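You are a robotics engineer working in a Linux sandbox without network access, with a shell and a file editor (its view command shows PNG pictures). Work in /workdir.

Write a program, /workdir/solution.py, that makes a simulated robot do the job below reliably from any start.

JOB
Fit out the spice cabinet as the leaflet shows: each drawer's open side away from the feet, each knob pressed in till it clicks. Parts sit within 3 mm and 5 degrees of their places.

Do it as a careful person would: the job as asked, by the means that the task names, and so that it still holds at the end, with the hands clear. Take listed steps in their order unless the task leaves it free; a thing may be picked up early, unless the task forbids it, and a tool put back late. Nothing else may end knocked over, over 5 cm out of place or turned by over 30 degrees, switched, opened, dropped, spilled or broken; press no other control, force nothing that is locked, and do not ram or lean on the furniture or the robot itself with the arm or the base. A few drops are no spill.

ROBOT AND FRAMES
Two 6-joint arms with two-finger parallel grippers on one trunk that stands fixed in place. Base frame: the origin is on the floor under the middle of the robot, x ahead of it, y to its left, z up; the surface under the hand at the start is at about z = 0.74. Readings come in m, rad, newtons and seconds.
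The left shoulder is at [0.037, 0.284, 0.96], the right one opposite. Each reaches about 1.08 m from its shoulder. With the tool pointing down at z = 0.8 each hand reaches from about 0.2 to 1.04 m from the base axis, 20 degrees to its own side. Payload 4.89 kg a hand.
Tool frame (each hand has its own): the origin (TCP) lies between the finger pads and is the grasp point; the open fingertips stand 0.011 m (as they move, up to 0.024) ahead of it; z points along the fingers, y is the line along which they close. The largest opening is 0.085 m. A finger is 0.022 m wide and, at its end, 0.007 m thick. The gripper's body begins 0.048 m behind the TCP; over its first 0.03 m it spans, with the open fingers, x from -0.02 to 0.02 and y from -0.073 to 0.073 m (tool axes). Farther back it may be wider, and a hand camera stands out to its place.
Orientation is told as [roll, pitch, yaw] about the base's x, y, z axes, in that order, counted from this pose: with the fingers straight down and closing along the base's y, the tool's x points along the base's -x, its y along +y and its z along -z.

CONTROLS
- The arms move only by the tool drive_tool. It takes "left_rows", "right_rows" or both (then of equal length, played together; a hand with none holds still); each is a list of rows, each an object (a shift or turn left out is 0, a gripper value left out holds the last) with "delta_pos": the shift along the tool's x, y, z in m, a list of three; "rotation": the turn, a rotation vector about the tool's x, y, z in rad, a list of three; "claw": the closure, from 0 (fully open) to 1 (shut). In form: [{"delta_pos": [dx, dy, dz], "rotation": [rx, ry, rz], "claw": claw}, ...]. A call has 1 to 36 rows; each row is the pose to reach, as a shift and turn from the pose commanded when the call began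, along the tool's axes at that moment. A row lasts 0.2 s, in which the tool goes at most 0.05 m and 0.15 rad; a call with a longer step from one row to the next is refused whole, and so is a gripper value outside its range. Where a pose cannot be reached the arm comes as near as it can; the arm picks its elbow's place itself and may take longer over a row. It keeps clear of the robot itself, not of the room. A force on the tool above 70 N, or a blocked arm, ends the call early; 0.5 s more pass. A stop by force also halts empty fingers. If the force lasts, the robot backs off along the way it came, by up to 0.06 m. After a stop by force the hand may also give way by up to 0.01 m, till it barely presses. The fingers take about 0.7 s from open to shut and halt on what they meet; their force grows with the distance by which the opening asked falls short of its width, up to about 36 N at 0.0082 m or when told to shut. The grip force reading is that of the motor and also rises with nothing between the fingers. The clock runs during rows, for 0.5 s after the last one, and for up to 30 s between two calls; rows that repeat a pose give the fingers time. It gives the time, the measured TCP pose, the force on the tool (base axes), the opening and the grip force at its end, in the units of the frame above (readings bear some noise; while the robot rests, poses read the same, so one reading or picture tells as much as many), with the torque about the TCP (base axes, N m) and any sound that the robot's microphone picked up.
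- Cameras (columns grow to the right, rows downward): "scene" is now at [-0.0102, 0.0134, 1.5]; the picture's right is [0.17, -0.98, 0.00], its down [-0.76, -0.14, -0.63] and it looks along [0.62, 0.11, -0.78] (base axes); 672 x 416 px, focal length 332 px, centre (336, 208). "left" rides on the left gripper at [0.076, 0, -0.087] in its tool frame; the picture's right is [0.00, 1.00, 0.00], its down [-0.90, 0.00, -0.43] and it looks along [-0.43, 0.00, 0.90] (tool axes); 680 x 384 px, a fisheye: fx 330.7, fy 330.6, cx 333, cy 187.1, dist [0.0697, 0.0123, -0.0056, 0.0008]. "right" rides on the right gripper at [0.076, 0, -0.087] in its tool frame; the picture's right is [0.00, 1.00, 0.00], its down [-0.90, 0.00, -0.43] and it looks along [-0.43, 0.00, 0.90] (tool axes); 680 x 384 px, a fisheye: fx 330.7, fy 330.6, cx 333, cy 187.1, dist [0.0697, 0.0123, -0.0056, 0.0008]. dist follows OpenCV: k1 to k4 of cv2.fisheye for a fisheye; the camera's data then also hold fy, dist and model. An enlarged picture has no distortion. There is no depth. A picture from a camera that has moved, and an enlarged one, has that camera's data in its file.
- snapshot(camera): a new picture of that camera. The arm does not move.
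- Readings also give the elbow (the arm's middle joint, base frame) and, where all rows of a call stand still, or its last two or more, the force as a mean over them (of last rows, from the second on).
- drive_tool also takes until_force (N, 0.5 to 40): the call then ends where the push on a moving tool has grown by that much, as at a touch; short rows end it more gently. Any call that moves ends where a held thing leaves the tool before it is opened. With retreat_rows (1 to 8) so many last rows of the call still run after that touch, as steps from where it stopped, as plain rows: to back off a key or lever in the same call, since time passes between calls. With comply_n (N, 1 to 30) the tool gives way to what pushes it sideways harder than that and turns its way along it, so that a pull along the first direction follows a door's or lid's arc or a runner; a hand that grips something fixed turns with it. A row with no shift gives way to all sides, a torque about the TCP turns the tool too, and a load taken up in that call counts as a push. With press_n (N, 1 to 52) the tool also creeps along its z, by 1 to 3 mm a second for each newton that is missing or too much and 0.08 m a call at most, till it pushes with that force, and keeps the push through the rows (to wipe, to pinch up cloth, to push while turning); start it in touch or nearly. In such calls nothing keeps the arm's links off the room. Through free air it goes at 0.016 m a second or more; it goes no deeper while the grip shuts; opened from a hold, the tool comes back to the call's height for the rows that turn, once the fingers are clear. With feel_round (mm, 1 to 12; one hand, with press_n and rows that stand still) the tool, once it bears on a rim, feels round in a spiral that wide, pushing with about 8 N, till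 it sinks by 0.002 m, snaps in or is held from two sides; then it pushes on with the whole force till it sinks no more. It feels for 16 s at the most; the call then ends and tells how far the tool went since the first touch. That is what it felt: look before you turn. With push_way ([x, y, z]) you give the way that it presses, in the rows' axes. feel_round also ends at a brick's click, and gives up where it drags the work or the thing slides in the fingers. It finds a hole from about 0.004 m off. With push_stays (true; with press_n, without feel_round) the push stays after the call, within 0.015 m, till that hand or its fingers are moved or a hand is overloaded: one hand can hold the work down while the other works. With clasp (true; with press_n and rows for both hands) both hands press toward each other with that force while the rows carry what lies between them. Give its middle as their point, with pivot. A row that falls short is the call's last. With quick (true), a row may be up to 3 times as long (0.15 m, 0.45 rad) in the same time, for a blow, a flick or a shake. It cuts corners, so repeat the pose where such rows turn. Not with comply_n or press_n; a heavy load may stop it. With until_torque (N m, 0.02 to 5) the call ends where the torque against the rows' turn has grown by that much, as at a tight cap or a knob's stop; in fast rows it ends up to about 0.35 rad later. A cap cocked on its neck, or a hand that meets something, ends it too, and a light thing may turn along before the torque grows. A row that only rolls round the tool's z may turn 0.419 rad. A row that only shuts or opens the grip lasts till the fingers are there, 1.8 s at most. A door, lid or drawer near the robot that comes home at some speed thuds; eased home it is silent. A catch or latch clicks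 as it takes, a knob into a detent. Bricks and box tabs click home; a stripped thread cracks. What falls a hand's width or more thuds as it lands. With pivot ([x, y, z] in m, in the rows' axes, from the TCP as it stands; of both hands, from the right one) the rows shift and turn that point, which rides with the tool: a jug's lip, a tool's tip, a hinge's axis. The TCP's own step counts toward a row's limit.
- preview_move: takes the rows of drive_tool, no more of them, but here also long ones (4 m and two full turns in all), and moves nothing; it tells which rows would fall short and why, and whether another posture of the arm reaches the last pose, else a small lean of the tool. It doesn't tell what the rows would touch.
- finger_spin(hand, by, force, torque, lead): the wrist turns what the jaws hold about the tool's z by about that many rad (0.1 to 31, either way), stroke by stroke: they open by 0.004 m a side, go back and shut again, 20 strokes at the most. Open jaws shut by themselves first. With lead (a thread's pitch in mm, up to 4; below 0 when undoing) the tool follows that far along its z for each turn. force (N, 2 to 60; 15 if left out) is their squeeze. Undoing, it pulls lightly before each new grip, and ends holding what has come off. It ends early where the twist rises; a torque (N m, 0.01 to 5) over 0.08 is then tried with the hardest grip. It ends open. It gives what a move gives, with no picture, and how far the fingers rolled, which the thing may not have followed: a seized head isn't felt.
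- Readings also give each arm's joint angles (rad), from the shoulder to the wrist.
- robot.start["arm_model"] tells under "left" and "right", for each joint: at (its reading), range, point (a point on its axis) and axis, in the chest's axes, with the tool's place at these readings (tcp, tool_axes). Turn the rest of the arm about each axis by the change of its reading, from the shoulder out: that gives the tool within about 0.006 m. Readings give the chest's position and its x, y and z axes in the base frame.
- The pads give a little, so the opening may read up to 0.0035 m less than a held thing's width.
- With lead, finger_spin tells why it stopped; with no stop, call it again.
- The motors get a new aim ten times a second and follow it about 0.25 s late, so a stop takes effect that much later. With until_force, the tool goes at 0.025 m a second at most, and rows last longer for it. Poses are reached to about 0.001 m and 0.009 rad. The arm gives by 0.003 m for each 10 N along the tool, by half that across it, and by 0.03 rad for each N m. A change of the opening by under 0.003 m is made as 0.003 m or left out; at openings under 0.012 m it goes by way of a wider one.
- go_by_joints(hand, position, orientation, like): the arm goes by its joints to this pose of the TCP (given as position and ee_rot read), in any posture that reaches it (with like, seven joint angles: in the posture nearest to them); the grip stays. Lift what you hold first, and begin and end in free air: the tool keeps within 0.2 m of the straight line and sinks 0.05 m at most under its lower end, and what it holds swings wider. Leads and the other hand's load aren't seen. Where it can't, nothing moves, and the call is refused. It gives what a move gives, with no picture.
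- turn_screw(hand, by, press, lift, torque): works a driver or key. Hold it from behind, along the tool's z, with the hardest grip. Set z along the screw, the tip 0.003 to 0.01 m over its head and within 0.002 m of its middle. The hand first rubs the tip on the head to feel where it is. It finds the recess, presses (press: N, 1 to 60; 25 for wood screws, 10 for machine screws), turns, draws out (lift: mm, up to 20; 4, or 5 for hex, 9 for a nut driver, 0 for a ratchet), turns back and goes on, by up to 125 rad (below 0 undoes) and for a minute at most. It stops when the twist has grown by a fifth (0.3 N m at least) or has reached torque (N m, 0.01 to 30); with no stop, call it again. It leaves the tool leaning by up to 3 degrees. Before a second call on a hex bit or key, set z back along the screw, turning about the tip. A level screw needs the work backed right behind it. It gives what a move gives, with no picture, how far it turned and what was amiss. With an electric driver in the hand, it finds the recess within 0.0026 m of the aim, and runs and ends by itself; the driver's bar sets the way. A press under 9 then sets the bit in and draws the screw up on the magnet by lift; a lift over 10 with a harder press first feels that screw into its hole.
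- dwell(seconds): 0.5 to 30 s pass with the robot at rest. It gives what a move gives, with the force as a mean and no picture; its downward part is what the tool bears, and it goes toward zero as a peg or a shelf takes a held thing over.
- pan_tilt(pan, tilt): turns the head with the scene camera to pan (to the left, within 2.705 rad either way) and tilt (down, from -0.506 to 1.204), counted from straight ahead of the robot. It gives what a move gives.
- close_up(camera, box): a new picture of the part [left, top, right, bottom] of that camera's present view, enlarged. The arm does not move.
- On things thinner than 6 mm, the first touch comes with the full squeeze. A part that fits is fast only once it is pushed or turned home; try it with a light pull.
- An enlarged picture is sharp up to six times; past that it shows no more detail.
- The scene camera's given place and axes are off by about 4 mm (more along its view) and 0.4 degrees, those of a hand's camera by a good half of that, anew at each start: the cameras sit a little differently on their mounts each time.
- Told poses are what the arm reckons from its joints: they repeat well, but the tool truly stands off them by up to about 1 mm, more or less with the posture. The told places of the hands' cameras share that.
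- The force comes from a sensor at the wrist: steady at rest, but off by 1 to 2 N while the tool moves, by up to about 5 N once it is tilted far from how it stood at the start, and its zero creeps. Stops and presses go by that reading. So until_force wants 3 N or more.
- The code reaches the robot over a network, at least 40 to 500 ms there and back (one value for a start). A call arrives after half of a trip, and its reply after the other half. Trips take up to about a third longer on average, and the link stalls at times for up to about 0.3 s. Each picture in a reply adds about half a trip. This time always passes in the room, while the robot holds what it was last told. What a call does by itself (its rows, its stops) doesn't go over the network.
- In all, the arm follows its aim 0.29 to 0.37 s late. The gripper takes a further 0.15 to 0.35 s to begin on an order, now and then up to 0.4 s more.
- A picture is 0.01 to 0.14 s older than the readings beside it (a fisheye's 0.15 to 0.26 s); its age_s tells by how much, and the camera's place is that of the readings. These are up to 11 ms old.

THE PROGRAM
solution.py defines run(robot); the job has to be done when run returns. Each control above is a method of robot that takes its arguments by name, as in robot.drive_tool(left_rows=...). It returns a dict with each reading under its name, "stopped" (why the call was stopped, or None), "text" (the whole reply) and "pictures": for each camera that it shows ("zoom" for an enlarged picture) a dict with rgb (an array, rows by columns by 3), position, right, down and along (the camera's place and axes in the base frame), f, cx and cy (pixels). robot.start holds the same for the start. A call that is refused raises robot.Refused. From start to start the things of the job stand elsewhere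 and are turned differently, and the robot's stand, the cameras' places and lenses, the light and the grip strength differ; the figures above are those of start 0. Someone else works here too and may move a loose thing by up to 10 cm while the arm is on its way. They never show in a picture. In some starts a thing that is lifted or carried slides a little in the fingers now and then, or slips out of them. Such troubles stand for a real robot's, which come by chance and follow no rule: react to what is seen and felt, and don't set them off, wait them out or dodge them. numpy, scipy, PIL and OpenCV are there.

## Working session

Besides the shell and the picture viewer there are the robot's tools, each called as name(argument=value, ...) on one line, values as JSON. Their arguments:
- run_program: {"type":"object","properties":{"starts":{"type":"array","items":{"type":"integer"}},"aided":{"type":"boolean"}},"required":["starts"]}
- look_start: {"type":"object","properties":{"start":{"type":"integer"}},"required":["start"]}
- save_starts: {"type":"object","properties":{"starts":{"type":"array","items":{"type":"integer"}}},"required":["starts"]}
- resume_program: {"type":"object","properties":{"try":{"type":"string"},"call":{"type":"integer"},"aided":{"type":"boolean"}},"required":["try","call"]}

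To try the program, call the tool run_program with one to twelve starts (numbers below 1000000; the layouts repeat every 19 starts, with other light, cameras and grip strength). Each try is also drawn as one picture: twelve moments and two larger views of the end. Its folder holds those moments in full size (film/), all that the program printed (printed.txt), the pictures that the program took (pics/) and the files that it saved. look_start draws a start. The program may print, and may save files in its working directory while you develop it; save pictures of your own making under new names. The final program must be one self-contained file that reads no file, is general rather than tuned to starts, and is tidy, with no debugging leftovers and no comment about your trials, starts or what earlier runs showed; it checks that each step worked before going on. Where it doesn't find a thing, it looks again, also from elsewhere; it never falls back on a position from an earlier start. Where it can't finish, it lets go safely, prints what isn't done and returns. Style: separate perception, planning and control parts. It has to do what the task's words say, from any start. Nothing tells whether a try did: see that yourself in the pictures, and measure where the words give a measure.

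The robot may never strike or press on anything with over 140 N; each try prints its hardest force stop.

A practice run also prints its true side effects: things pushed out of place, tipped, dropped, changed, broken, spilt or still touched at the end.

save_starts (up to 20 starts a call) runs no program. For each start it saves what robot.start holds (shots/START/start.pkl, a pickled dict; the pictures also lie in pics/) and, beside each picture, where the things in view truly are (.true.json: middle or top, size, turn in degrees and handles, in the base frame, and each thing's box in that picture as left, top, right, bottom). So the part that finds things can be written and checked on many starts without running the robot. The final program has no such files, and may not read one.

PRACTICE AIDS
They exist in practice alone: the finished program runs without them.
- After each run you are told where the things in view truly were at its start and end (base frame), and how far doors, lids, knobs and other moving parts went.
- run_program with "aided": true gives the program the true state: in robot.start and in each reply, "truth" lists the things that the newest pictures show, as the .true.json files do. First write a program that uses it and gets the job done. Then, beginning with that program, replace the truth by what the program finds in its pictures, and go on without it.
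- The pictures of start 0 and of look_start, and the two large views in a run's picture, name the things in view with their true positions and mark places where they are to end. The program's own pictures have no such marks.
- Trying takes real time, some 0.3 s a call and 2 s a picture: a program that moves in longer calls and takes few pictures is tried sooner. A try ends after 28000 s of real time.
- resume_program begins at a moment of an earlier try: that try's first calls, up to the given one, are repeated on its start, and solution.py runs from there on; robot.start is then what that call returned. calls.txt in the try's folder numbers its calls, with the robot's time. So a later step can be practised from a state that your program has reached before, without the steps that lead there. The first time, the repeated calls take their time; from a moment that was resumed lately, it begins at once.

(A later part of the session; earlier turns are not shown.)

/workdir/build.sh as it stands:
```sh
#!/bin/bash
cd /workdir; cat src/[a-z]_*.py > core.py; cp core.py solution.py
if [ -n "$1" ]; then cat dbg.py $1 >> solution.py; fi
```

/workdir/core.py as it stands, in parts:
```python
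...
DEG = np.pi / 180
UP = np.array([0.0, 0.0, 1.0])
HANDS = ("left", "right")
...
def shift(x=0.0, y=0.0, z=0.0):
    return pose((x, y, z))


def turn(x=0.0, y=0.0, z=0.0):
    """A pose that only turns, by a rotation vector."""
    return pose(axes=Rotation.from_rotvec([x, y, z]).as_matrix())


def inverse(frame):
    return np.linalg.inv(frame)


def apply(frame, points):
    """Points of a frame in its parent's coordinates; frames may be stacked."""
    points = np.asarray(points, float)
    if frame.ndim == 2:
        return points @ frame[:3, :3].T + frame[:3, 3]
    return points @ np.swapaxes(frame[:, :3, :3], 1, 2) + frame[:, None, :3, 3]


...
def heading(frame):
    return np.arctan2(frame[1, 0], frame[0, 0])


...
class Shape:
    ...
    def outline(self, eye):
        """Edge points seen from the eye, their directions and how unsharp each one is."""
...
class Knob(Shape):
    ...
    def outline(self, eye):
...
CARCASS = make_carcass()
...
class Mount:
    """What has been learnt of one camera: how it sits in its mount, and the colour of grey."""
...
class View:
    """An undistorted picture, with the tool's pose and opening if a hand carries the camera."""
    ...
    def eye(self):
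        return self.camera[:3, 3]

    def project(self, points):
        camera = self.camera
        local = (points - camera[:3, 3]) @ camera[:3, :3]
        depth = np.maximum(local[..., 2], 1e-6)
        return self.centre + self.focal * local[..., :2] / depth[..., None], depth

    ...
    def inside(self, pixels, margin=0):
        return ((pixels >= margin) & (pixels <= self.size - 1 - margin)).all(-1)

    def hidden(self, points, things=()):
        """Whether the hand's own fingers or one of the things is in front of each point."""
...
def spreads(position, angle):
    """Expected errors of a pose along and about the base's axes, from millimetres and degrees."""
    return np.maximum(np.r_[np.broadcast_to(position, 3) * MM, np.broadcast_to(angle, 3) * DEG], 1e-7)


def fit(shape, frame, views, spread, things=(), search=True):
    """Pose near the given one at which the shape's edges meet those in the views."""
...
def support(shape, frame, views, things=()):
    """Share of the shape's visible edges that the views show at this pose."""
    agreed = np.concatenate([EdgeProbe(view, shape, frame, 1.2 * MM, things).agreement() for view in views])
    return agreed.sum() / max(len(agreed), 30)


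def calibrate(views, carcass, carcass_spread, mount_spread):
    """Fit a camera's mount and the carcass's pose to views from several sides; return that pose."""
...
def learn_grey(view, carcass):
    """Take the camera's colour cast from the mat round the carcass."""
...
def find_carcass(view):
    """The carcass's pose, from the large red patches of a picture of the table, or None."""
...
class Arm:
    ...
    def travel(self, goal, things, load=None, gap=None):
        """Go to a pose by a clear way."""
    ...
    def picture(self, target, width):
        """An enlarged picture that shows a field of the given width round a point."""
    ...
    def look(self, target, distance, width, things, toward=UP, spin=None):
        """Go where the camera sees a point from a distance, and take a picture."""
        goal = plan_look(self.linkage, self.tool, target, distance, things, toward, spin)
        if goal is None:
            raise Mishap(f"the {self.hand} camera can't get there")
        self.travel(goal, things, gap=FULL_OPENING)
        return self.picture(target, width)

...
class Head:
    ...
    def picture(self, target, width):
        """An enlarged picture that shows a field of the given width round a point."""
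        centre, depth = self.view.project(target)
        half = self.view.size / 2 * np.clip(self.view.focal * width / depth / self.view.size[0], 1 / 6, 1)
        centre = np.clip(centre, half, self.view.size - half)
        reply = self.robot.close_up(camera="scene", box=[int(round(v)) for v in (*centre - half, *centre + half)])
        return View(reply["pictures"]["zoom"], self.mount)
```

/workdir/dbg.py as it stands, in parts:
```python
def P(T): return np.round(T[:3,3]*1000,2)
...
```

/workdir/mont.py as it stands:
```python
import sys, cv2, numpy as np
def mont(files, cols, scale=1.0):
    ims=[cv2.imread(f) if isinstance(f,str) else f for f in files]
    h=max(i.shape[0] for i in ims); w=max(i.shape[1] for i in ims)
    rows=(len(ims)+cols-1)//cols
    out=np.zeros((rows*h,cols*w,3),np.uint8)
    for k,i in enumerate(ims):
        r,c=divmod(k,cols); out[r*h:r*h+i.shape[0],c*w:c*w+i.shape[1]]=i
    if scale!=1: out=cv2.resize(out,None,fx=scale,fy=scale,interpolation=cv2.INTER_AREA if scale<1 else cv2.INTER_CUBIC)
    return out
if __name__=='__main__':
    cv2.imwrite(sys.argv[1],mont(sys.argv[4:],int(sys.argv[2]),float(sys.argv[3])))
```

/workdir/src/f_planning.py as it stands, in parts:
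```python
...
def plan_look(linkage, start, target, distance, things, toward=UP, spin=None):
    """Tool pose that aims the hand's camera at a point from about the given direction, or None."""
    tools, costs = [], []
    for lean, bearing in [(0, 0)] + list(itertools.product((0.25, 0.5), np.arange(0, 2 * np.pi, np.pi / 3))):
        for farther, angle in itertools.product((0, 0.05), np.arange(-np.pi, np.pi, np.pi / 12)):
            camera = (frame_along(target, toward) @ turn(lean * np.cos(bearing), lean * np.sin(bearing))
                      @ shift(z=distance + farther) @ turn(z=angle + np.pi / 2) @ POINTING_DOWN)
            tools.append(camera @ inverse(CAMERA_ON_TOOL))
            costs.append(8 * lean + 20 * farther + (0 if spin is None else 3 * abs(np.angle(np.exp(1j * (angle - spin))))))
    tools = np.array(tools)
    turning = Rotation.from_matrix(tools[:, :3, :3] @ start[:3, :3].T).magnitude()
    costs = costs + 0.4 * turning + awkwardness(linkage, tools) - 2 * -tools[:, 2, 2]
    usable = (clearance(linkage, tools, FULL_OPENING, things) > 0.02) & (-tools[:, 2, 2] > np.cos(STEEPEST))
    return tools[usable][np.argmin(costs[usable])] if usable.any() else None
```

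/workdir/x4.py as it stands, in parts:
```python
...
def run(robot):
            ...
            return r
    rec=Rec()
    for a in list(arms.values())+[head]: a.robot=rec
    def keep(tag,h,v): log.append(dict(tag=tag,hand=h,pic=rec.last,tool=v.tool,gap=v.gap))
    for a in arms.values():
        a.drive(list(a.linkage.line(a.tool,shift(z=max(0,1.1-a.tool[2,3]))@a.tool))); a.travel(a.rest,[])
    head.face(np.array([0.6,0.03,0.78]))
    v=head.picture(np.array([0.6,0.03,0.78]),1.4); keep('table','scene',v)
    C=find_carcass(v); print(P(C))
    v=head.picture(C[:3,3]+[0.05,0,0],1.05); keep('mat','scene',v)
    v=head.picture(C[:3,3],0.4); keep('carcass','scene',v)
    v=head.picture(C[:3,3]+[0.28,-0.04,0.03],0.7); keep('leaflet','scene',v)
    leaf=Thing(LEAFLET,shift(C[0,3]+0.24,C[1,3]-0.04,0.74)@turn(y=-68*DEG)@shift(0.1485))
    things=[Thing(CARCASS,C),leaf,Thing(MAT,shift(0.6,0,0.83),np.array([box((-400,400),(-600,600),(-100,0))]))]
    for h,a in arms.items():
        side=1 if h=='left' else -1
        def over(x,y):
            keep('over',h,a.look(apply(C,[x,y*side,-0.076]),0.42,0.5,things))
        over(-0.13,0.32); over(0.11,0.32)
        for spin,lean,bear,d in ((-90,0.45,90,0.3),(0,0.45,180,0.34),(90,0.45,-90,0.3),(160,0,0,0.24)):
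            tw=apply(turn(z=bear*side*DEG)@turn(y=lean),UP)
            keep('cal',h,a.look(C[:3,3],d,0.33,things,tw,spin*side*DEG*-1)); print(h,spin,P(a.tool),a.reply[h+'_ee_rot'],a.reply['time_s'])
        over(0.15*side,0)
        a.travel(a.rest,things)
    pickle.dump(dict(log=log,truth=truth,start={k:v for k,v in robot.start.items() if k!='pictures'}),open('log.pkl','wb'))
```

run_program(starts=[0], aided=true)

```text
start 0: the program ran to its end; ended at 82 s after 44 calls; force stops 0; side effects: none; picture: runs/010_start0/film.png
truly, at the start (base frame, m): three-groove shelf middle [0.685, -0.225, 0.784], turned -90.0 degrees; one-groove shelf middle [0.625, -0.225, 0.784], turned -90.0 degrees; partition middle [0.545, -0.155, 0.784], turned -90.0 degrees; partition middle [0.545, -0.225, 0.784], turned -90.0 degrees; partition middle [0.545, -0.295, 0.784], turned -90.0 degrees; small spice drawer middle [0.675, 0.418, 0.787], turned -90.0 degrees; small spice drawer middle [0.675, 0.325, 0.787], turned -90.0 degrees; small spice drawer middle [0.773, 0.214, 0.764], turned 91.0 degrees; medium spice drawer middle [0.577, 0.299, 0.787], turned 136.0 degrees; medium spice drawer middle [0.428, 0.221, 0.787], turned 95.0 degrees; long spice drawer middle [0.435, 0.386, 0.787], turned 68.0 degrees; peg knob middle [0.421, -0.117, 0.76], turned -84.0 degrees; peg knob middle [0.424, -0.004, 0.76], turned 86.0 degrees; peg knob middle [0.49, -0.246, 0.76], turned -36.0 degrees; peg knob middle [0.486, -0.111, 0.76], turned -41.0 degrees; peg knob middle [0.545, -0.094, 0.76], turned 175.0 degrees
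truly, at the end (base frame, m): three-groove shelf middle [0.685, -0.225, 0.784], turned -90.0 degrees; one-groove shelf middle [0.625, -0.225, 0.784], turned -90.0 degrees; partition middle [0.545, -0.155, 0.784], turned -90.0 degrees; partition middle [0.545, -0.225, 0.784], turned -90.0 degrees; partition middle [0.545, -0.295, 0.784], turned -90.0 degrees; small spice drawer middle [0.675, 0.418, 0.787], turned -90.0 degrees; small spice drawer middle [0.675, 0.325, 0.787], turned -90.0 degrees; small spice drawer middle [0.773, 0.214, 0.764], turned 91.0 degrees; medium spice drawer middle [0.577, 0.299, 0.787], turned 136.0 degrees; medium spice drawer middle [0.428, 0.221, 0.787], turned 95.0 degrees; long spice drawer middle [0.435, 0.386, 0.787], turned 68.0 degrees; peg knob middle [0.421, -0.117, 0.76], turned -84.0 degrees; peg knob middle [0.424, -0.004, 0.76], turned 86.0 degrees; peg knob middle [0.49, -0.246, 0.76], turned -36.0 degrees; peg knob middle [0.486, -0.111, 0.76], turned -41.0 degrees; peg knob middle [0.545, -0.094, 0.76], turned 175.0 degrees
[585.08  52.07 823.54]
left -90 [ 586.   105.7 1007.5] [-0.004, -0.01, -1.571] 21.2
left 0 [ 456.8   52.  1015.5] [0.0, 0.899, 3.141] 25.6
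left 90 [ 585.3   -1.8 1006.7] [-0.002, -0.006, 1.572] 36.3
left 160 [615.6  59.5 952.3] [-0.002, 0.447, 0.262] 39.9
right -90 [ 586.6   -1.7 1007.5] [-0.006, -0.004, 1.564] 56.6
right 0 [ 457.4   51.3 1015.8] [0.002, 0.895, 3.141] 61.0
right 90 [ 585.4  106.3 1007.1] [0.0, -0.003, -1.572] 71.7
right 160 [614.4  44.  951.7] [0.003, 0.441, -0.26] 75.3
```

```bash
cd /workdir && d=runs/$(ls runs | tail -1); python3 mont.py tmp/m.png 6 0.34 $(ls $d/pics/*zoom.png)
```

```text
(no output)
```

View /workdir/tmp/m.png

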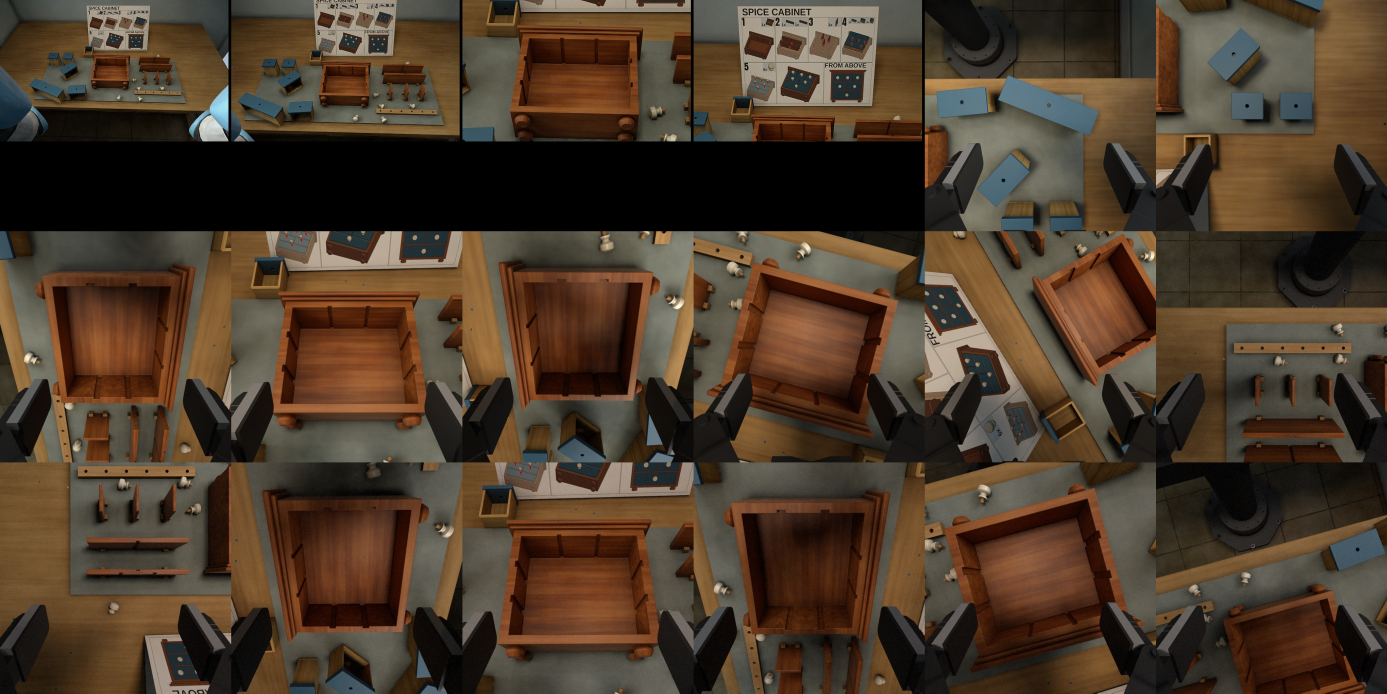

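```bash
cd /workdir && sed -i 's/turn(z=angle + np.pi \/ 2) @ POINTING_DOWN/turn(z=angle - np.pi \/ 2) @ POINTING_DOWN/' src/f_planning.py && python3 - <<'EOF'
s=open('/workdir/x4.py').read()
a=s.index("        over(-0.13,0.32)"); b=s.index("        a.travel(a.rest,things)")
s=s[:a]+'''        over(-0.08,0.29); over(0.13,0.29)
        for spin,lean,d in ((-90,0.45,0.3),(0,0.45,0.34),(90,0.45,0.3),(150,0,0.24)):
            tw=apply(turn(z=spin*side*DEG)@turn(y=-lean),UP)
            keep('cal',h,a.look(C[:3,3],d,0.33,things,tw,spin*side*DEG))
        over(0.14*side,0)
'''+s[b:]
s=s.replace("print(P(C))","")
s=s.replace("    v=head.picture(C[:3,3]+[0.28,-0.04,0.03],0.7); keep('leaflet','scene',v)\n","")
open('/workdir/x4.py','w').write(s)
EOF
./build.sh x4.py
```

```text
(no output)
```

run_program(starts=[1,2,3,4,5,6,7,9,10,12,14,16], aided=true)

```text
start 1: the program ran to its end; ended at 85 s after 43 calls; force stops 0; side effects: none; picture: runs/011_start1/film.png
truly, at the start (base frame, m): three-groove shelf middle [0.635, -0.175, 0.784], turned -90.0 degrees; one-groove shelf middle [0.575, -0.175, 0.784], turned -90.0 degrees; partition middle [0.495, -0.105, 0.784], turned -90.0 degrees; partition middle [0.495, -0.175, 0.784], turned -90.0 degrees; partition middle [0.495, -0.245, 0.784], turned -90.0 degrees; small spice drawer middle [0.625, 0.468, 0.787], turned -90.0 degrees; small spice drawer middle [0.625, 0.375, 0.787], turned -90.0 degrees; small spice drawer middle [0.698, 0.052, 0.785], turned -150.0 degrees; medium spice drawer middle [0.495, 0.384, 0.787], turned -35.0 degrees; medium spice drawer middle [0.531, 0.276, 0.787], turned -8.0 degrees; long spice drawer middle [0.391, 0.368, 0.787], turned -93.0 degrees;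 peg knob middle [0.384, 0.156, 0.76], turned -46.0 degrees; peg knob middle [0.372, -0.157, 0.76], turned -60.0 degrees; peg knob middle [0.367, 0.005, 0.76], turned -3.0 degrees; peg knob middle [0.367, -0.202, 0.76], turned -46.0 degrees; peg knob middle [0.41, -0.238, 0.767], turned -90.0 degrees
truly, at the end (base frame, m): three-groove shelf middle [0.635, -0.175, 0.784], turned -90.0 degrees; one-groove shelf middle [0.575, -0.175, 0.784], turned -90.0 degrees; partition middle [0.495, -0.105, 0.784], turned -90.0 degrees; partition middle [0.495, -0.175, 0.784], turned -90.0 degrees; partition middle [0.495, -0.245, 0.784], turned -90.0 degrees; small spice drawer middle [0.625, 0.468, 0.787], turned -90.0 degrees; small spice drawer middle [0.625, 0.375, 0.787], turned -90.0 degrees; small spice drawer middle [0.698, 0.052, 0.785], turned -150.0 degrees; medium spice drawer middle [0.495, 0.384, 0.787], turned -35.0 degrees; medium spice drawer middle [0.531, 0.276, 0.787], turned -8.0 degrees; long spice drawer middle [0.391, 0.368, 0.787], turned -93.0 degrees; peg knob middle [0.384, 0.156, 0.76], turned -46.0 degrees; peg knob middle [0.372, -0.157, 0.76], turned -60.0 degrees; peg knob middle [0.367, 0.005, 0.76], turned -3.0 degrees; peg knob middle [0.367, -0.202, 0.76], turned -46.0 degrees; peg knob middle [0.41, -0.238, 0.767], turned -90.0 degrees

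start 2: the program ran to its end; ended at 66 s after 41 calls; force stops 0; side effects: none; picture: runs/011_start2/film.png
truly, at the start (base frame, m): three-groove shelf middle [0.635, -0.275, 0.784], turned -90.0 degrees; one-groove shelf middle [0.575, -0.275, 0.784], turned -90.0 degrees; partition middle [0.495, -0.205, 0.784], turned -90.0 degrees; partition middle [0.495, -0.275, 0.784], turned -90.0 degrees; partition middle [0.495, -0.345, 0.784], turned -90.0 degrees; small spice drawer middle [0.625, 0.368, 0.787], turned -90.0 degrees; small spice drawer middle [0.625, 0.275, 0.787], turned -90.0 degrees; small spice drawer middle [0.73, -0.049, 0.785], turned 174.0 degrees; medium spice drawer middle [0.525, 0.34, 0.787], turned -90.0 degrees; medium spice drawer middle [0.532, 0.17, 0.787], turned 171.0 degrees; long spice drawer middle [0.393, 0.32, 0.787], turned -103.0 degrees; peg knob middle [0.36, -0.318, 0.76], turned -40.0 degrees; peg knob middle [0.397, 0.02, 0.76], turned -162.0 degrees; peg knob middle [0.371, -0.166, 0.76], turned 106.0 degrees; peg knob middle [0.384, -0.255, 0.76], turned -93.0 degrees; peg knob middle [0.372, -0.116, 0.76], turned -40.0 degrees
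truly, at the end (base frame, m): three-groove shelf middle [0.635, -0.275, 0.784], turned -90.0 degrees; one-groove shelf middle [0.575, -0.275, 0.784], turned -90.0 degrees; partition middle [0.495, -0.205, 0.784], turned -90.0 degrees; partition middle [0.495, -0.275, 0.784], turned -90.0 degrees; partition middle [0.495, -0.345, 0.784], turned -90.0 degrees; small spice drawer middle [0.625, 0.368, 0.787], turned -90.0 degrees; small spice drawer middle [0.625, 0.275, 0.787], turned -90.0 degrees; small spice drawer middle [0.73, -0.049, 0.785], turned 174.0 degrees; medium spice drawer middle [0.525, 0.34, 0.787], turned -90.0 degrees; medium spice drawer middle [0.532, 0.17, 0.787], turned 171.0 degrees; long spice drawer middle [0.393, 0.32, 0.787], turned -103.0 degrees; peg knob middle [0.36, -0.318, 0.76], turned -40.0 degrees; peg knob middle [0.397, 0.02, 0.76], turned -162.0 degrees; peg knob middle [0.371, -0.166, 0.76], turned 106.0 degrees; peg knob middle [0.384, -0.255, 0.76], turned -93.0 degrees; peg knob middle [0.372, -0.116, 0.76], turned -40.0 degrees

start 3: the program ran to its end; ended at 75 s after 43 calls; force stops 0; side effects: none; picture: runs/011_start3/film.png
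truly, at the start (base frame, m): three-groove shelf middle [0.735, -0.225, 0.784], turned -90.0 degrees; one-groove shelf middle [0.675, -0.225, 0.784], turned -90.0 degrees; partition middle [0.595, -0.155, 0.784], turned -90.0 degrees; partition middle [0.595, -0.225, 0.784], turned -90.0 degrees; partition middle [0.595, -0.295, 0.784], turned -90.0 degrees; small spice drawer middle [0.725, 0.418, 0.787], turned -90.0 degrees; small spice drawer middle [0.725, 0.325, 0.787], turned -90.0 degrees; small spice drawer middle [0.813, 0.194, 0.778], turned -90.0 degrees; medium spice drawer middle [0.625, 0.39, 0.787], turned -90.0 degrees; medium spice drawer middle [0.636, 0.277, 0.787], turned 127.0 degrees; long spice drawer middle [0.525, 0.315, 0.787], turned -90.0 degrees; peg knob middle [0.654, -0.09, 0.76], turned 52.0 degrees; peg knob middle [0.483, -0.086, 0.76], turned -7.0 degrees; peg knob middle [0.539, -0.272, 0.758], turned 21.0 degrees; peg knob middle [0.547, -0.092, 0.758], turned 22.0 degrees; peg knob middle [0.476, -0.278, 0.76], turned 38.0 degrees
truly, at the end (base frame, m): three-groove shelf middle [0.735, -0.225, 0.784], turned -90.0 degrees; one-groove shelf middle [0.675, -0.225, 0.784], turned -90.0 degrees; partition middle [0.595, -0.155, 0.784], turned -90.0 degrees; partition middle [0.595, -0.225, 0.784], turned -90.0 degrees; partition middle [0.595, -0.295, 0.784], turned -90.0 degrees; small spice drawer middle [0.725, 0.418, 0.787], turned -90.0 degrees; small spice drawer middle [0.725, 0.325, 0.787], turned -90.0 degrees; small spice drawer middle [0.813, 0.194, 0.778], turned -90.0 degrees; medium spice drawer middle [0.625, 0.39, 0.787], turned -90.0 degrees; medium spice drawer middle [0.636, 0.277, 0.787], turned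 127.0 degrees; long spice drawer middle [0.525, 0.315, 0.787], turned -90.0 degrees; peg knob middle [0.654, -0.09, 0.76], turned 52.0 degrees; peg knob middle [0.483, -0.086, 0.76], turned -7.0 degrees; peg knob middle [0.539, -0.272, 0.758], turned 21.0 degrees; peg knob middle [0.547, -0.092, 0.758], turned 22.0 degrees; peg knob middle [0.476, -0.278, 0.76], turned 38.0 degrees

start 4: the program ran to its end; ended at 71 s after 43 calls; force stops 0; side effects: none; picture: runs/011_start4/film.png
truly, at the start (base frame, m): three-groove shelf middle [0.735, -0.275, 0.784], turned -90.0 degrees; one-groove shelf middle [0.675, -0.275, 0.784], turned -90.0 degrees; partition middle [0.595, -0.205, 0.784], turned -90.0 degrees; partition middle [0.595, -0.275, 0.784], turned -90.0 degrees; partition middle [0.595, -0.345, 0.784], turned -90.0 degrees; small spice drawer middle [0.725, 0.368, 0.787], turned -90.0 degrees; small spice drawer middle [0.725, 0.275, 0.787], turned -90.0 degrees; small spice drawer middle [0.808, 0.078, 0.784], turned -164.0 degrees; medium spice drawer middle [0.625, 0.34, 0.787], turned -90.0 degrees; medium spice drawer middle [0.611, 0.218, 0.787], turned 47.0 degrees; long spice drawer middle [0.479, 0.304, 0.787], turned -103.0 degrees; peg knob middle [0.465, -0.019, 0.76], turned 52.0 degrees; peg knob middle [0.606, -0.163, 0.76], turned 11.0 degrees; peg knob middle [0.49, -0.174, 0.761], turned -168.0 degrees; peg knob middle [0.555, -0.16, 0.76], turned 45.0 degrees; peg knob middle [0.538, -0.332, 0.76], turned 23.0 degrees
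truly, at the end (base frame, m): three-groove shelf middle [0.735, -0.275, 0.784], turned -90.0 degrees; one-groove shelf middle [0.675, -0.275, 0.784], turned -90.0 degrees; partition middle [0.595, -0.205, 0.784], turned -90.0 degrees; partition middle [0.595, -0.275, 0.784], turned -90.0 degrees; partition middle [0.595, -0.345, 0.784], turned -90.0 degrees; small spice drawer middle [0.725, 0.368, 0.787], turned -90.0 degrees; small spice drawer middle [0.725, 0.275, 0.787], turned -90.0 degrees; small spice drawer middle [0.808, 0.078, 0.784], turned -164.0 degrees; medium spice drawer middle [0.625, 0.34, 0.787], turned -90.0 degrees; medium spice drawer middle [0.611, 0.218, 0.787], turned 47.0 degrees; long spice drawer middle [0.479, 0.304, 0.787], turned -103.0 degrees; peg knob middle [0.465, -0.019, 0.76], turned 52.0 degrees; peg knob middle [0.606, -0.163, 0.76], turned 11.0 degrees; peg knob middle [0.49, -0.174, 0.761], turned -168.0 degrees; peg knob middle [0.555, -0.16, 0.76], turned 45.0 degrees; peg knob middle [0.538, -0.332, 0.76], turned 23.0 degrees

start 5: the program ran to its end; ended at 86 s after 45 calls; force stops 0; side effects: none; picture: runs/011_start5/film.png
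truly, at the start (base frame, m): three-groove shelf middle [0.585, -0.275, 0.784], turned -90.0 degrees; one-groove shelf middle [0.525, -0.275, 0.784], turned -90.0 degrees; partition middle [0.445, -0.205, 0.784], turned -90.0 degrees; partition middle [0.445, -0.275, 0.784], turned -90.0 degrees; partition middle [0.445, -0.345, 0.784], turned -90.0 degrees; small spice drawer middle [0.575, 0.368, 0.787], turned -90.0 degrees; small spice drawer middle [0.575, 0.275, 0.787], turned -90.0 degrees; small spice drawer middle [0.667, 0.07, 0.778], turned -95.0 degrees; medium spice drawer middle [0.475, 0.34, 0.787], turned -90.0 degrees; medium spice drawer middle [0.475, 0.21, 0.787], turned -90.0 degrees; long spice drawer middle [0.375, 0.265, 0.787], turned -90.0 degrees; peg knob middle [0.336, -0.098, 0.76], turned 72.0 degrees; peg knob middle [0.492, -0.158, 0.76], turned -114.0 degrees; peg knob middle [0.442, -0.152, 0.76], turned 152.0 degrees; peg knob middle [0.408, -0.237, 0.76], turned 97.0 degrees; peg knob middle [0.389, -0.334, 0.76], turned 4.0 degrees
truly, at the end (base frame, m): three-groove shelf middle [0.585, -0.275, 0.784], turned -90.0 degrees; one-groove shelf middle [0.525, -0.275, 0.784], turned -90.0 degrees; partition middle [0.445, -0.205, 0.784], turned -90.0 degrees; partition middle [0.445, -0.275, 0.784], turned -90.0 degrees; partition middle [0.445, -0.345, 0.784], turned -90.0 degrees; small spice drawer middle [0.575, 0.368, 0.787], turned -90.0 degrees; small spice drawer middle [0.575, 0.275, 0.787], turned -90.0 degrees; small spice drawer middle [0.667, 0.07, 0.778], turned -95.0 degrees; medium spice drawer middle [0.475, 0.34, 0.787], turned -90.0 degrees; medium spice drawer middle [0.475, 0.21, 0.787], turned -90.0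 degrees; long spice drawer middle [0.375, 0.265, 0.787], turned -90.0 degrees; peg knob middle [0.336, -0.098, 0.76], turned 72.0 degrees; peg knob middle [0.492, -0.158, 0.76], turned -114.0 degrees; peg knob middle [0.442, -0.152, 0.76], turned 152.0 degrees; peg knob middle [0.408, -0.237, 0.76], turned 97.0 degrees; peg knob middle [0.389, -0.334, 0.76], turned 4.0 degrees

start 6: the program ran to its end; ended at 66 s after 41 calls; force stops 0; side effects: none; picture: runs/011_start6/film.png
truly, at the start (base frame, m): three-groove shelf middle [0.685, -0.275, 0.784], turned -90.0 degrees; one-groove shelf middle [0.625, -0.275, 0.784], turned -90.0 degrees; partition middle [0.545, -0.205, 0.784], turned -90.0 degrees; partition middle [0.545, -0.275, 0.784], turned -90.0 degrees; partition middle [0.545, -0.345, 0.784], turned -90.0 degrees; small spice drawer middle [0.635, 0.372, 0.787], turned -2.0 degrees; small spice drawer middle [0.649, 0.278, 0.787], turned -109.0 degrees; small spice drawer middle [0.77, 0.057, 0.781], turned -64.0 degrees; medium spice drawer middle [0.425, 0.324, 0.787], turned -92.0 degrees; medium spice drawer middle [0.551, 0.204, 0.787], turned 167.0 degrees; long spice drawer middle [0.423, 0.168, 0.787], turned -85.0 degrees; peg knob middle [0.439, -0.169, 0.76], turned 64.0 degrees; peg knob middle [0.489, -0.223, 0.76], turned 127.0 degrees; peg knob middle [0.412, -0.236, 0.76], turned 78.0 degrees; peg knob middle [0.572, -0.143, 0.76], turned 20.0 degrees; peg knob middle [0.726, -0.269, 0.76], turned 30.0 degrees
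truly, at the end (base frame, m): three-groove shelf middle [0.685, -0.275, 0.784], turned -90.0 degrees; one-groove shelf middle [0.625, -0.275, 0.784], turned -90.0 degrees; partition middle [0.545, -0.205, 0.784], turned -90.0 degrees; partition middle [0.545, -0.275, 0.784], turned -90.0 degrees; partition middle [0.545, -0.345, 0.784], turned -90.0 degrees; small spice drawer middle [0.635, 0.372, 0.787], turned -2.0 degrees; small spice drawer middle [0.649, 0.278, 0.787], turned -109.0 degrees; small spice drawer middle [0.77, 0.057, 0.781], turned -64.0 degrees; medium spice drawer middle [0.425, 0.324, 0.787], turned -92.0 degrees; medium spice drawer middle [0.551, 0.204, 0.787], turned 167.0 degrees; long spice drawer middle [0.423, 0.168, 0.787], turned -85.0 degrees; peg knob middle [0.439, -0.169, 0.76], turned 64.0 degrees; peg knob middle [0.489, -0.223, 0.76], turned 127.0 degrees; peg knob middle [0.412, -0.236, 0.76], turned 78.0 degrees; peg knob middle [0.572, -0.143, 0.76], turned 20.0 degrees; peg knob middle [0.726, -0.269, 0.76], turned 30.0 degrees

start 7: the program ran to its end; ended at 72 s after 42 calls; force stops 0; side effects: none; picture: runs/011_start7/film.png
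truly, at the start (base frame, m): three-groove shelf middle [0.735, -0.225, 0.784], turned -90.0 degrees; one-groove shelf middle [0.675, -0.225, 0.784], turned -90.0 degrees; partition middle [0.595, -0.155, 0.784], turned -90.0 degrees; partition middle [0.595, -0.225, 0.784], turned -90.0 degrees; partition middle [0.595, -0.295, 0.784], turned -90.0 degrees; small spice drawer middle [0.695, 0.42, 0.787], turned 101.0 degrees; small spice drawer middle [0.725, 0.325, 0.787], turned -90.0 degrees; small spice drawer middle [0.786, 0.034, 0.787], turned -118.0 degrees; medium spice drawer middle [0.625, 0.39, 0.787], turned -90.0 degrees; medium spice drawer middle [0.625, 0.26, 0.787], turned -90.0 degrees; long spice drawer middle [0.472, 0.245, 0.787], turned 93.0 degrees; peg knob middle [0.672, -0.1, 0.76], turned -56.0 degrees; peg knob middle [0.492, -0.009, 0.76], turned 49.0 degrees; peg knob middle [0.577, -0.196, 0.76], turned -105.0 degrees; peg knob middle [0.479, -0.151, 0.76], turned 11.0 degrees; peg knob middle [0.597, -0.105, 0.76], turned -29.0 degrees
truly, at the end (base frame, m): three-groove shelf middle [0.735, -0.225, 0.784], turned -90.0 degrees; one-groove shelf middle [0.675, -0.225, 0.784], turned -90.0 degrees; partition middle [0.595, -0.155, 0.784], turned -90.0 degrees; partition middle [0.595, -0.225, 0.784], turned -90.0 degrees; partition middle [0.595, -0.295, 0.784], turned -90.0 degrees; small spice drawer middle [0.695, 0.42, 0.787], turned 101.0 degrees; small spice drawer middle [0.725, 0.325, 0.787], turned -90.0 degrees; small spice drawer middle [0.786, 0.034, 0.787], turned -118.0 degrees; medium spice drawer middle [0.625, 0.39, 0.787], turned -90.0 degrees; medium spice drawer middle [0.625, 0.26, 0.787], turned -90.0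 degrees; long spice drawer middle [0.472, 0.245, 0.787], turned 93.0 degrees; peg knob middle [0.672, -0.1, 0.76], turned -56.0 degrees; peg knob middle [0.492, -0.009, 0.76], turned 49.0 degrees; peg knob middle [0.577, -0.196, 0.76], turned -105.0 degrees; peg knob middle [0.479, -0.151, 0.76], turned 11.0 degrees; peg knob middle [0.597, -0.105, 0.76], turned -29.0 degrees

start 9: the program ran to its end; ended at 76 s after 44 calls; force stops 0; side effects: none; picture: runs/011_start9/film.png
truly, at the start (base frame, m): three-groove shelf middle [0.585, -0.125, 0.784], turned -90.0 degrees; one-groove shelf middle [0.525, -0.125, 0.784], turned -90.0 degrees; partition middle [0.445, -0.055, 0.784], turned -90.0 degrees; partition middle [0.445, -0.125, 0.784], turned -90.0 degrees; partition middle [0.445, -0.195, 0.784], turned -90.0 degrees; small spice drawer middle [0.575, 0.518, 0.787], turned -90.0 degrees; small spice drawer middle [0.547, 0.417, 0.787], turned 107.0 degrees; small spice drawer middle [0.675, 0.24, 0.769], turned -178.0 degrees; medium spice drawer middle [0.475, 0.49, 0.787], turned -90.0 degrees; medium spice drawer middle [0.475, 0.36, 0.787], turned -90.0 degrees; long spice drawer middle [0.336, 0.443, 0.787], turned 61.0 degrees; peg knob middle [0.339, 0.182, 0.76], turned -2.0 degrees; peg knob middle [0.331, 0.081, 0.76], turned 38.0 degrees; peg knob middle [0.434, -0.089, 0.76], turned -13.0 degrees; peg knob middle [0.316, -0.166, 0.76], turned -54.0 degrees; peg knob middle [0.385, -0.048, 0.76], turned -97.0 degrees
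truly, at the end (base frame, m): three-groove shelf middle [0.585, -0.125, 0.784], turned -90.0 degrees; one-groove shelf middle [0.525, -0.125, 0.784], turned -90.0 degrees; partition middle [0.445, -0.055, 0.784], turned -90.0 degrees; partition middle [0.445, -0.125, 0.784], turned -90.0 degrees; partition middle [0.445, -0.195, 0.784], turned -90.0 degrees; small spice drawer middle [0.575, 0.518, 0.787], turned -90.0 degrees; small spice drawer middle [0.547, 0.417, 0.787], turned 107.0 degrees; small spice drawer middle [0.675, 0.24, 0.769], turned -178.0 degrees; medium spice drawer middle [0.475, 0.49, 0.787], turned -90.0 degrees; medium spice drawer middle [0.475, 0.36, 0.787], turned -90.0 degrees; long spice drawer middle [0.336, 0.443, 0.787], turned 61.0 degrees; peg knob middle [0.339, 0.182, 0.76], turned -2.0 degrees; peg knob middle [0.331, 0.081, 0.76], turned 38.0 degrees; peg knob middle [0.434, -0.089, 0.76], turned -13.0 degrees; peg knob middle [0.316, -0.166, 0.76], turned -54.0 degrees; peg knob middle [0.385, -0.048, 0.76], turned -97.0 degrees

start 10: the program ran to its end; ended at 78 s after 43 calls; force stops 0; side effects: none; picture: runs/011_start10/film.png
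truly, at the start (base frame, m): three-groove shelf middle [0.635, -0.325, 0.784], turned -90.0 degrees; one-groove shelf middle [0.575, -0.325, 0.784], turned -90.0 degrees; partition middle [0.495, -0.255, 0.784], turned -90.0 degrees; partition middle [0.495, -0.325, 0.784], turned -90.0 degrees; partition middle [0.495, -0.395, 0.784], turned -90.0 degrees; small spice drawer middle [0.625, 0.318, 0.787], turned -90.0 degrees; small spice drawer middle [0.606, 0.233, 0.787], turned -81.0 degrees; small spice drawer middle [0.724, -0.085, 0.78], turned -72.0 degrees; medium spice drawer middle [0.525, 0.29, 0.787], turned -90.0 degrees; medium spice drawer middle [0.378, 0.278, 0.787], turned 104.0 degrees; long spice drawer middle [0.458, 0.283, 0.787], turned 93.0 degrees; peg knob middle [0.386, -0.154, 0.76], turned -168.0 degrees; peg knob middle [0.468, -0.224, 0.76], turned 118.0 degrees; peg knob middle [0.438, -0.337, 0.76], turned -128.0 degrees; peg knob middle [0.364, -0.34, 0.76], turned 11.0 degrees; peg knob middle [0.41, -0.388, 0.767], turned -90.0 degrees
truly, at the end (base frame, m): three-groove shelf middle [0.635, -0.325, 0.784], turned -90.0 degrees; one-groove shelf middle [0.575, -0.325, 0.784], turned -90.0 degrees; partition middle [0.495, -0.255, 0.784], turned -90.0 degrees; partition middle [0.495, -0.325, 0.784], turned -90.0 degrees; partition middle [0.495, -0.395, 0.784], turned -90.0 degrees; small spice drawer middle [0.625, 0.318, 0.787], turned -90.0 degrees; small spice drawer middle [0.606, 0.233, 0.787], turned -81.0 degrees; small spice drawer middle [0.724, -0.085, 0.78], turned -72.0 degrees; medium spice drawer middle [0.525, 0.29, 0.787], turned -90.0 degrees; medium spice drawer middle [0.378, 0.278, 0.787], turned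 104.0 degrees; long spice drawer middle [0.458, 0.283, 0.787], turned 93.0 degrees; peg knob middle [0.386, -0.154, 0.76], turned -168.0 degrees; peg knob middle [0.468, -0.224, 0.76], turned 118.0 degrees; peg knob middle [0.438, -0.337, 0.76], turned -128.0 degrees; peg knob middle [0.364, -0.34, 0.76], turned 11.0 degrees; peg knob middle [0.41, -0.388, 0.767], turned -90.0 degrees

start 12: the program ran to its end; ended at 71 s after 43 calls; force stops 0; side effects: none; picture: runs/011_start12/film.png
truly, at the start (base frame, m): three-groove shelf middle [0.735, -0.225, 0.784], turned -90.0 degrees; one-groove shelf middle [0.675, -0.225, 0.784], turned -90.0 degrees; partition middle [0.595, -0.155, 0.784], turned -90.0 degrees; partition middle [0.595, -0.225, 0.784], turned -90.0 degrees; partition middle [0.595, -0.295, 0.784], turned -90.0 degrees; small spice drawer middle [0.725, 0.418, 0.787], turned -90.0 degrees; small spice drawer middle [0.725, 0.325, 0.787], turned -90.0 degrees; small spice drawer middle [0.803, 0.048, 0.784], turned 11.0 degrees; medium spice drawer middle [0.625, 0.39, 0.787], turned -90.0 degrees; medium spice drawer middle [0.541, 0.211, 0.787], turned -177.0 degrees; long spice drawer middle [0.494, 0.354, 0.787], turned 63.0 degrees; peg knob middle [0.48, 0.076, 0.76], turned 1.0 degrees; peg knob middle [0.644, -0.118, 0.76], turned 9.0 degrees; peg knob middle [0.482, -0.221, 0.76], turned -12.0 degrees; peg knob middle [0.47, -0.032, 0.76], turned 15.0 degrees; peg knob middle [0.607, -0.188, 0.76], turned -109.0 degrees
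truly, at the end (base frame, m): three-groove shelf middle [0.735, -0.225, 0.784], turned -90.0 degrees; one-groove shelf middle [0.675, -0.225, 0.784], turned -90.0 degrees; partition middle [0.595, -0.155, 0.784], turned -90.0 degrees; partition middle [0.595, -0.225, 0.784], turned -90.0 degrees; partition middle [0.595, -0.295, 0.784], turned -90.0 degrees; small spice drawer middle [0.725, 0.418, 0.787], turned -90.0 degrees; small spice drawer middle [0.725, 0.325, 0.787], turned -90.0 degrees; small spice drawer middle [0.803, 0.048, 0.784], turned 11.0 degrees; medium spice drawer middle [0.625, 0.39, 0.787], turned -90.0 degrees; medium spice drawer middle [0.541, 0.211, 0.787], turned -177.0 degrees; long spice drawer middle [0.494, 0.354, 0.787], turned 63.0 degrees; peg knob middle [0.48, 0.076, 0.76], turned 1.0 degrees; peg knob middle [0.644, -0.118, 0.76], turned 9.0 degrees; peg knob middle [0.482, -0.221, 0.76], turned -12.0 degrees; peg knob middle [0.47, -0.032, 0.76], turned 15.0 degrees; peg knob middle [0.607, -0.188, 0.76], turned -109.0 degrees

start 14: the program ran to its end; ended at 76 s after 43 calls; force stops 0; side effects: none; picture: runs/011_start14/film.png
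truly, at the start (base frame, m): three-groove shelf middle [0.635, -0.225, 0.784], turned -90.0 degrees; one-groove shelf middle [0.575, -0.225, 0.784], turned -90.0 degrees; partition middle [0.495, -0.155, 0.784], turned -90.0 degrees; partition middle [0.495, -0.225, 0.784], turned -90.0 degrees; partition middle [0.495, -0.295, 0.784], turned -90.0 degrees; small spice drawer middle [0.625, 0.418, 0.787], turned -90.0 degrees; small spice drawer middle [0.625, 0.325, 0.787], turned -90.0 degrees; small spice drawer middle [0.708, 0.231, 0.785], turned -34.0 degrees; medium spice drawer middle [0.504, 0.377, 0.787], turned -78.0 degrees; medium spice drawer middle [0.525, 0.26, 0.787], turned -90.0 degrees; long spice drawer middle [0.373, 0.354, 0.787], turned 98.0 degrees; peg knob middle [0.365, -0.029, 0.76], turned -42.0 degrees; peg knob middle [0.492, -0.12, 0.76], turned 125.0 degrees; peg knob middle [0.377, -0.201, 0.76], turned 44.0 degrees; peg knob middle [0.37, -0.081, 0.76], turned -38.0 degrees; peg knob middle [0.468, -0.198, 0.76], turned -15.0 degrees
truly, at the end (base frame, m): three-groove shelf middle [0.635, -0.225, 0.784], turned -90.0 degrees; one-groove shelf middle [0.575, -0.225, 0.784], turned -90.0 degrees; partition middle [0.495, -0.155, 0.784], turned -90.0 degrees; partition middle [0.495, -0.225, 0.784], turned -90.0 degrees; partition middle [0.495, -0.295, 0.784], turned -90.0 degrees; small spice drawer middle [0.625, 0.418, 0.787], turned -90.0 degrees; small spice drawer middle [0.625, 0.325, 0.787], turned -90.0 degrees; small spice drawer middle [0.708, 0.231, 0.785], turned -34.0 degrees; medium spice drawer middle [0.504, 0.377, 0.787], turned -78.0 degrees; medium spice drawer middle [0.525, 0.26, 0.787], turned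 -90.0 degrees; long spice drawer middle [0.373, 0.354, 0.787], turned 98.0 degrees; peg knob middle [0.365, -0.029, 0.76], turned -42.0 degrees; peg knob middle [0.492, -0.12, 0.76], turned 125.0 degrees; peg knob middle [0.377, -0.201, 0.76], turned 44.0 degrees; peg knob middle [0.37, -0.081, 0.76], turned -38.0 degrees; peg knob middle [0.468, -0.198, 0.76], turned -15.0 degrees

start 16: the program ran to its end; ended at 81 s after 43 calls; force stops 0; side effects: none; picture: runs/011_start16/film.png
truly, at the start (base frame, m): three-groove shelf middle [0.635, -0.325, 0.784], turned -90.0 degrees; one-groove shelf middle [0.575, -0.325, 0.784], turned -90.0 degrees; partition middle [0.495, -0.255, 0.784], turned -90.0 degrees; partition middle [0.495, -0.325, 0.784], turned -90.0 degrees; partition middle [0.495, -0.395, 0.784], turned -90.0 degrees; small spice drawer middle [0.625, 0.318, 0.787], turned -90.0 degrees; small spice drawer middle [0.625, 0.225, 0.787], turned -90.0 degrees; small spice drawer middle [0.719, 0.211, 0.783], turned 168.0 degrees; medium spice drawer middle [0.483, 0.275, 0.787], turned -31.0 degrees; medium spice drawer middle [0.535, 0.157, 0.787], turned -74.0 degrees; long spice drawer middle [0.362, 0.239, 0.787], turned 82.0 degrees; peg knob middle [0.391, -0.068, 0.76], turned -27.0 degrees; peg knob middle [0.368, -0.272, 0.76], turned -83.0 degrees; peg knob middle [0.367, -0.109, 0.76], turned 78.0 degrees; peg knob middle [0.437, -0.302, 0.76], turned 61.0 degrees; peg knob middle [0.373, -0.326, 0.76], turned 110.0 degrees
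truly, at the end (base frame, m): three-groove shelf middle [0.635, -0.325, 0.784], turned -90.0 degrees; one-groove shelf middle [0.575, -0.325, 0.784], turned -90.0 degrees; partition middle [0.495, -0.255, 0.784], turned -90.0 degrees; partition middle [0.495, -0.325, 0.784], turned -90.0 degrees; partition middle [0.495, -0.395, 0.784], turned -90.0 degrees; small spice drawer middle [0.625, 0.318, 0.787], turned -90.0 degrees; small spice drawer middle [0.625, 0.225, 0.787], turned -90.0 degrees; small spice drawer middle [0.719, 0.211, 0.783], turned 168.0 degrees; medium spice drawer middle [0.483, 0.275, 0.787], turned -31.0 degrees; medium spice drawer middle [0.535, 0.157, 0.787], turned -74.0 degrees; long spice drawer middle [0.362, 0.239, 0.787], turned 82.0 degrees; peg knob middle [0.391, -0.068, 0.76], turned -27.0 degrees; peg knob middle [0.368, -0.272, 0.76], turned -83.0 degrees; peg knob middle [0.367, -0.109, 0.76], turned 78.0 degrees; peg knob middle [0.437, -0.302, 0.76], turned 61.0 degrees; peg knob middle [0.373, -0.326, 0.76], turned 110.0 degrees
```

```bash
cd /workdir && cat > off.py <<'EOF'
from core import *
import pickle,time,glob,os
from mont import mont
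STARTS=[1,2,3,4,5,6,7,9,10,12,14,16,0]
PAL=np.array([(0,0,0),(0,0,200),(0,160,220),(255,80,0),(255,255,255),(120,120,120),(60,0,60)],np.uint8)
def load(i):
    d=pickle.load(open(f'runs/01{1 if i else 0}_start{i}/log.pkl','rb'))
    M={h:Mount() for h in ('left','right','scene')}
    V=[]
    for l in d['log']:
        v=View(l['pic'],M[l['hand']],l['tool'],l['gap']); v.tag=l['tag']; v.hand=l['hand']; V.append(v)
    sh=np.array([t for t in d['truth'] if t['name']=='one-groove shelf'][0]['centre']); C0=np.array([sh[0]-0.045,sh[1]+0.275,0.825])
    f=f'tmp/cal{i}.pkl'; C=None
    if os.path.exists(f):
        c=pickle.load(open(f,'rb')); C=c['C']
        for h in M: M[h].error,M[h].grey=c[h][:2]
        for v in V: v.correction=c[v.hand][2]
    return V,M,d['truth'],C0,C,d['start']
def draw(v,things,img=None,col=(0,255,0)):
    img=v.rgb[:,:,::-1].copy() if img is None else img
    for t in things:
        p=apply(t.frame,t.shape.outline(apply(inverse(t.frame),v.eye))[0])
        px,d=v.project(p)
        for x,y in px[v.inside(px)&~v.hidden(p)]: img[int(y+.5),int(x+.5)]=col; img[min(int(y+1.5),len(img)-1),int(x+.5)]=col
    return img
EOF
cat > t_cal.py <<'EOF'
from off import *
for i in STARTS:
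    if os.path.exists(f'tmp/cal{i}.pkl'): os.remove(f'tmp/cal{i}.pkl')
    V,M,tr,C0,_,_=load(i); t=time.time()
    C=find_carcass(V[0]); out={}; s=''
    Cs={}
    for h in HANDS:
        Vs=[v for v in V if v.hand==h and v.tag=='cal']
        c=fit(CARCASS,C,Vs[:1],spreads((10,10,2),(0.2,0.2,1)))
        Vs+=[v for v in V if v.hand==h and v.tag=='over'][-1:]
        c=calibrate(Vs,shift(*c[:3,3])@turn(z=heading(c)),spreads(10,(0.05,0.05,2)),spreads(3,0.25)); Cs[h]=c
        learn_grey(Vs[-1],c)
        s+=f' {h} {np.round((c[:3,3]-C0)*1000,1)} yaw {heading(c)*1000:.1f} sup {support(CARCASS,c,Vs):.2f} grey {np.round(M[h].grey,2)}'
    C=shift(*(Cs['left'][:3,3]+Cs['right'][:3,3])/2)@turn(z=(heading(Cs['left'])+heading(Cs['right']))/2)
    for h in HANDS: out[h]=(M[h].error,M[h].grey,shift(*(C[:3,3]-Cs[h][:3,3])))
    Vs=[V[2],V[1]]
    calibrate(Vs,C,spreads(0.1,0.02),spreads(5,0.4)); learn_grey(V[1],C)
    out['scene']=(M['scene'].error,M['scene'].grey,np.eye(4)); out['C']=C
    pickle.dump(out,open(f'tmp/cal{i}.pkl','wb'))
    print(i,s,'scene %.2f'%support(CARCASS,C,Vs),round(time.time()-t,1))
EOF
python3 t_cal.py
```

```text
1  left [ 0.9 -0.7  0.5] yaw -0.6 sup 1.00 grey [-0.11  0.05] right [-0.  -0.6  0.5] yaw -1.5 sup 0.99 grey [0.   0.12] scene 0.99 1.4
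2  left [ 1.1  1.  -0.4] yaw -3.4 sup 0.99 grey [-0.02  0.11] right [ 0.1 -0.2  0.3] yaw -0.8 sup 1.00 grey [0.01 0.12] scene 0.99 1.4
3  left [1.1 0.9 0.1] yaw -2.6 sup 0.93 grey [0.   0.12] right [-0.   0.2 -1. ] yaw 0.3 sup 0.99 grey [0.02 0.13] scene 0.99 1.2
4  left [1.6 0.1 0.4] yaw -0.7 sup 0.97 grey [0.01 0.15] right [-0.3 -0.3 -1.3] yaw 2.4 sup 0.98 grey [0.   0.13] scene 0.98 1.4
5  left [-0.7  0.2 -0. ] yaw -1.3 sup 0.99 grey [-0.04  0.06] right [-0.4  0.2 -1.1] yaw 2.2 sup 0.99 grey [-0.03  0.07] scene 0.98 1.3
6  left [-0.1  1.3 -1.6] yaw -4.7 sup 0.99 grey [-0.02  0.08] right [-0.3 -0.4  0.1] yaw 0.5 sup 1.00 grey [-0.04  0.09] scene 0.98 1.5
7  left [0.4 1.1 0.1] yaw 0.2 sup 0.99 grey [0.05 0.21] right [-0.4 -0.6 -0.5] yaw 1.7 sup 0.99 grey [0.01 0.17] scene 0.98 1.6
9  left [ 0.1  0.6 -0.1] yaw 0.0 sup 0.97 grey [-0.07  0.07] right [ 0.4  0.3 -1.6] yaw -2.5 sup 0.99 grey [-0.11  0.04] scene 0.95 1.4
10  left [-1.6  0.8 -0.7] yaw 1.8 sup 1.00 grey [-0.01  0.1 ] right [ 0.6  0.2 -1.8] yaw -1.9 sup 1.00 grey [-0.03  0.11] scene 0.99 1.3
12  left [-1.1  0.1  0.3] yaw -1.4 sup 0.99 grey [-0.05  0.06] right [-0.1  0.5 -0.8] yaw 1.4 sup 0.99 grey [0.01 0.11] scene 0.99 1.4
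14  left [-0.1 -1.2  0.2] yaw -1.9 sup 0.99 grey [-0.01  0.15] right [-0.2  0.2 -0.6] yaw 0.7 sup 1.00 grey [0.   0.11] scene 0.96 1.5
16  left [-0.2 -0.5  0.4] yaw -2.9 sup 0.99 grey [-0.02  0.13] right [ 0.3  0.3 -0.1] yaw -0.1 sup 1.00 grey [-0.03  0.1 ] scene 0.99 1.7
0  left [ 0.7 -0.1  0.1] yaw -1.4 sup 0.99 grey [0.03 0.16] right [-0.9 -0.2  0.1] yaw 3.2 sup 0.99 grey [0.03 0.12] scene 0.96 1.5
```

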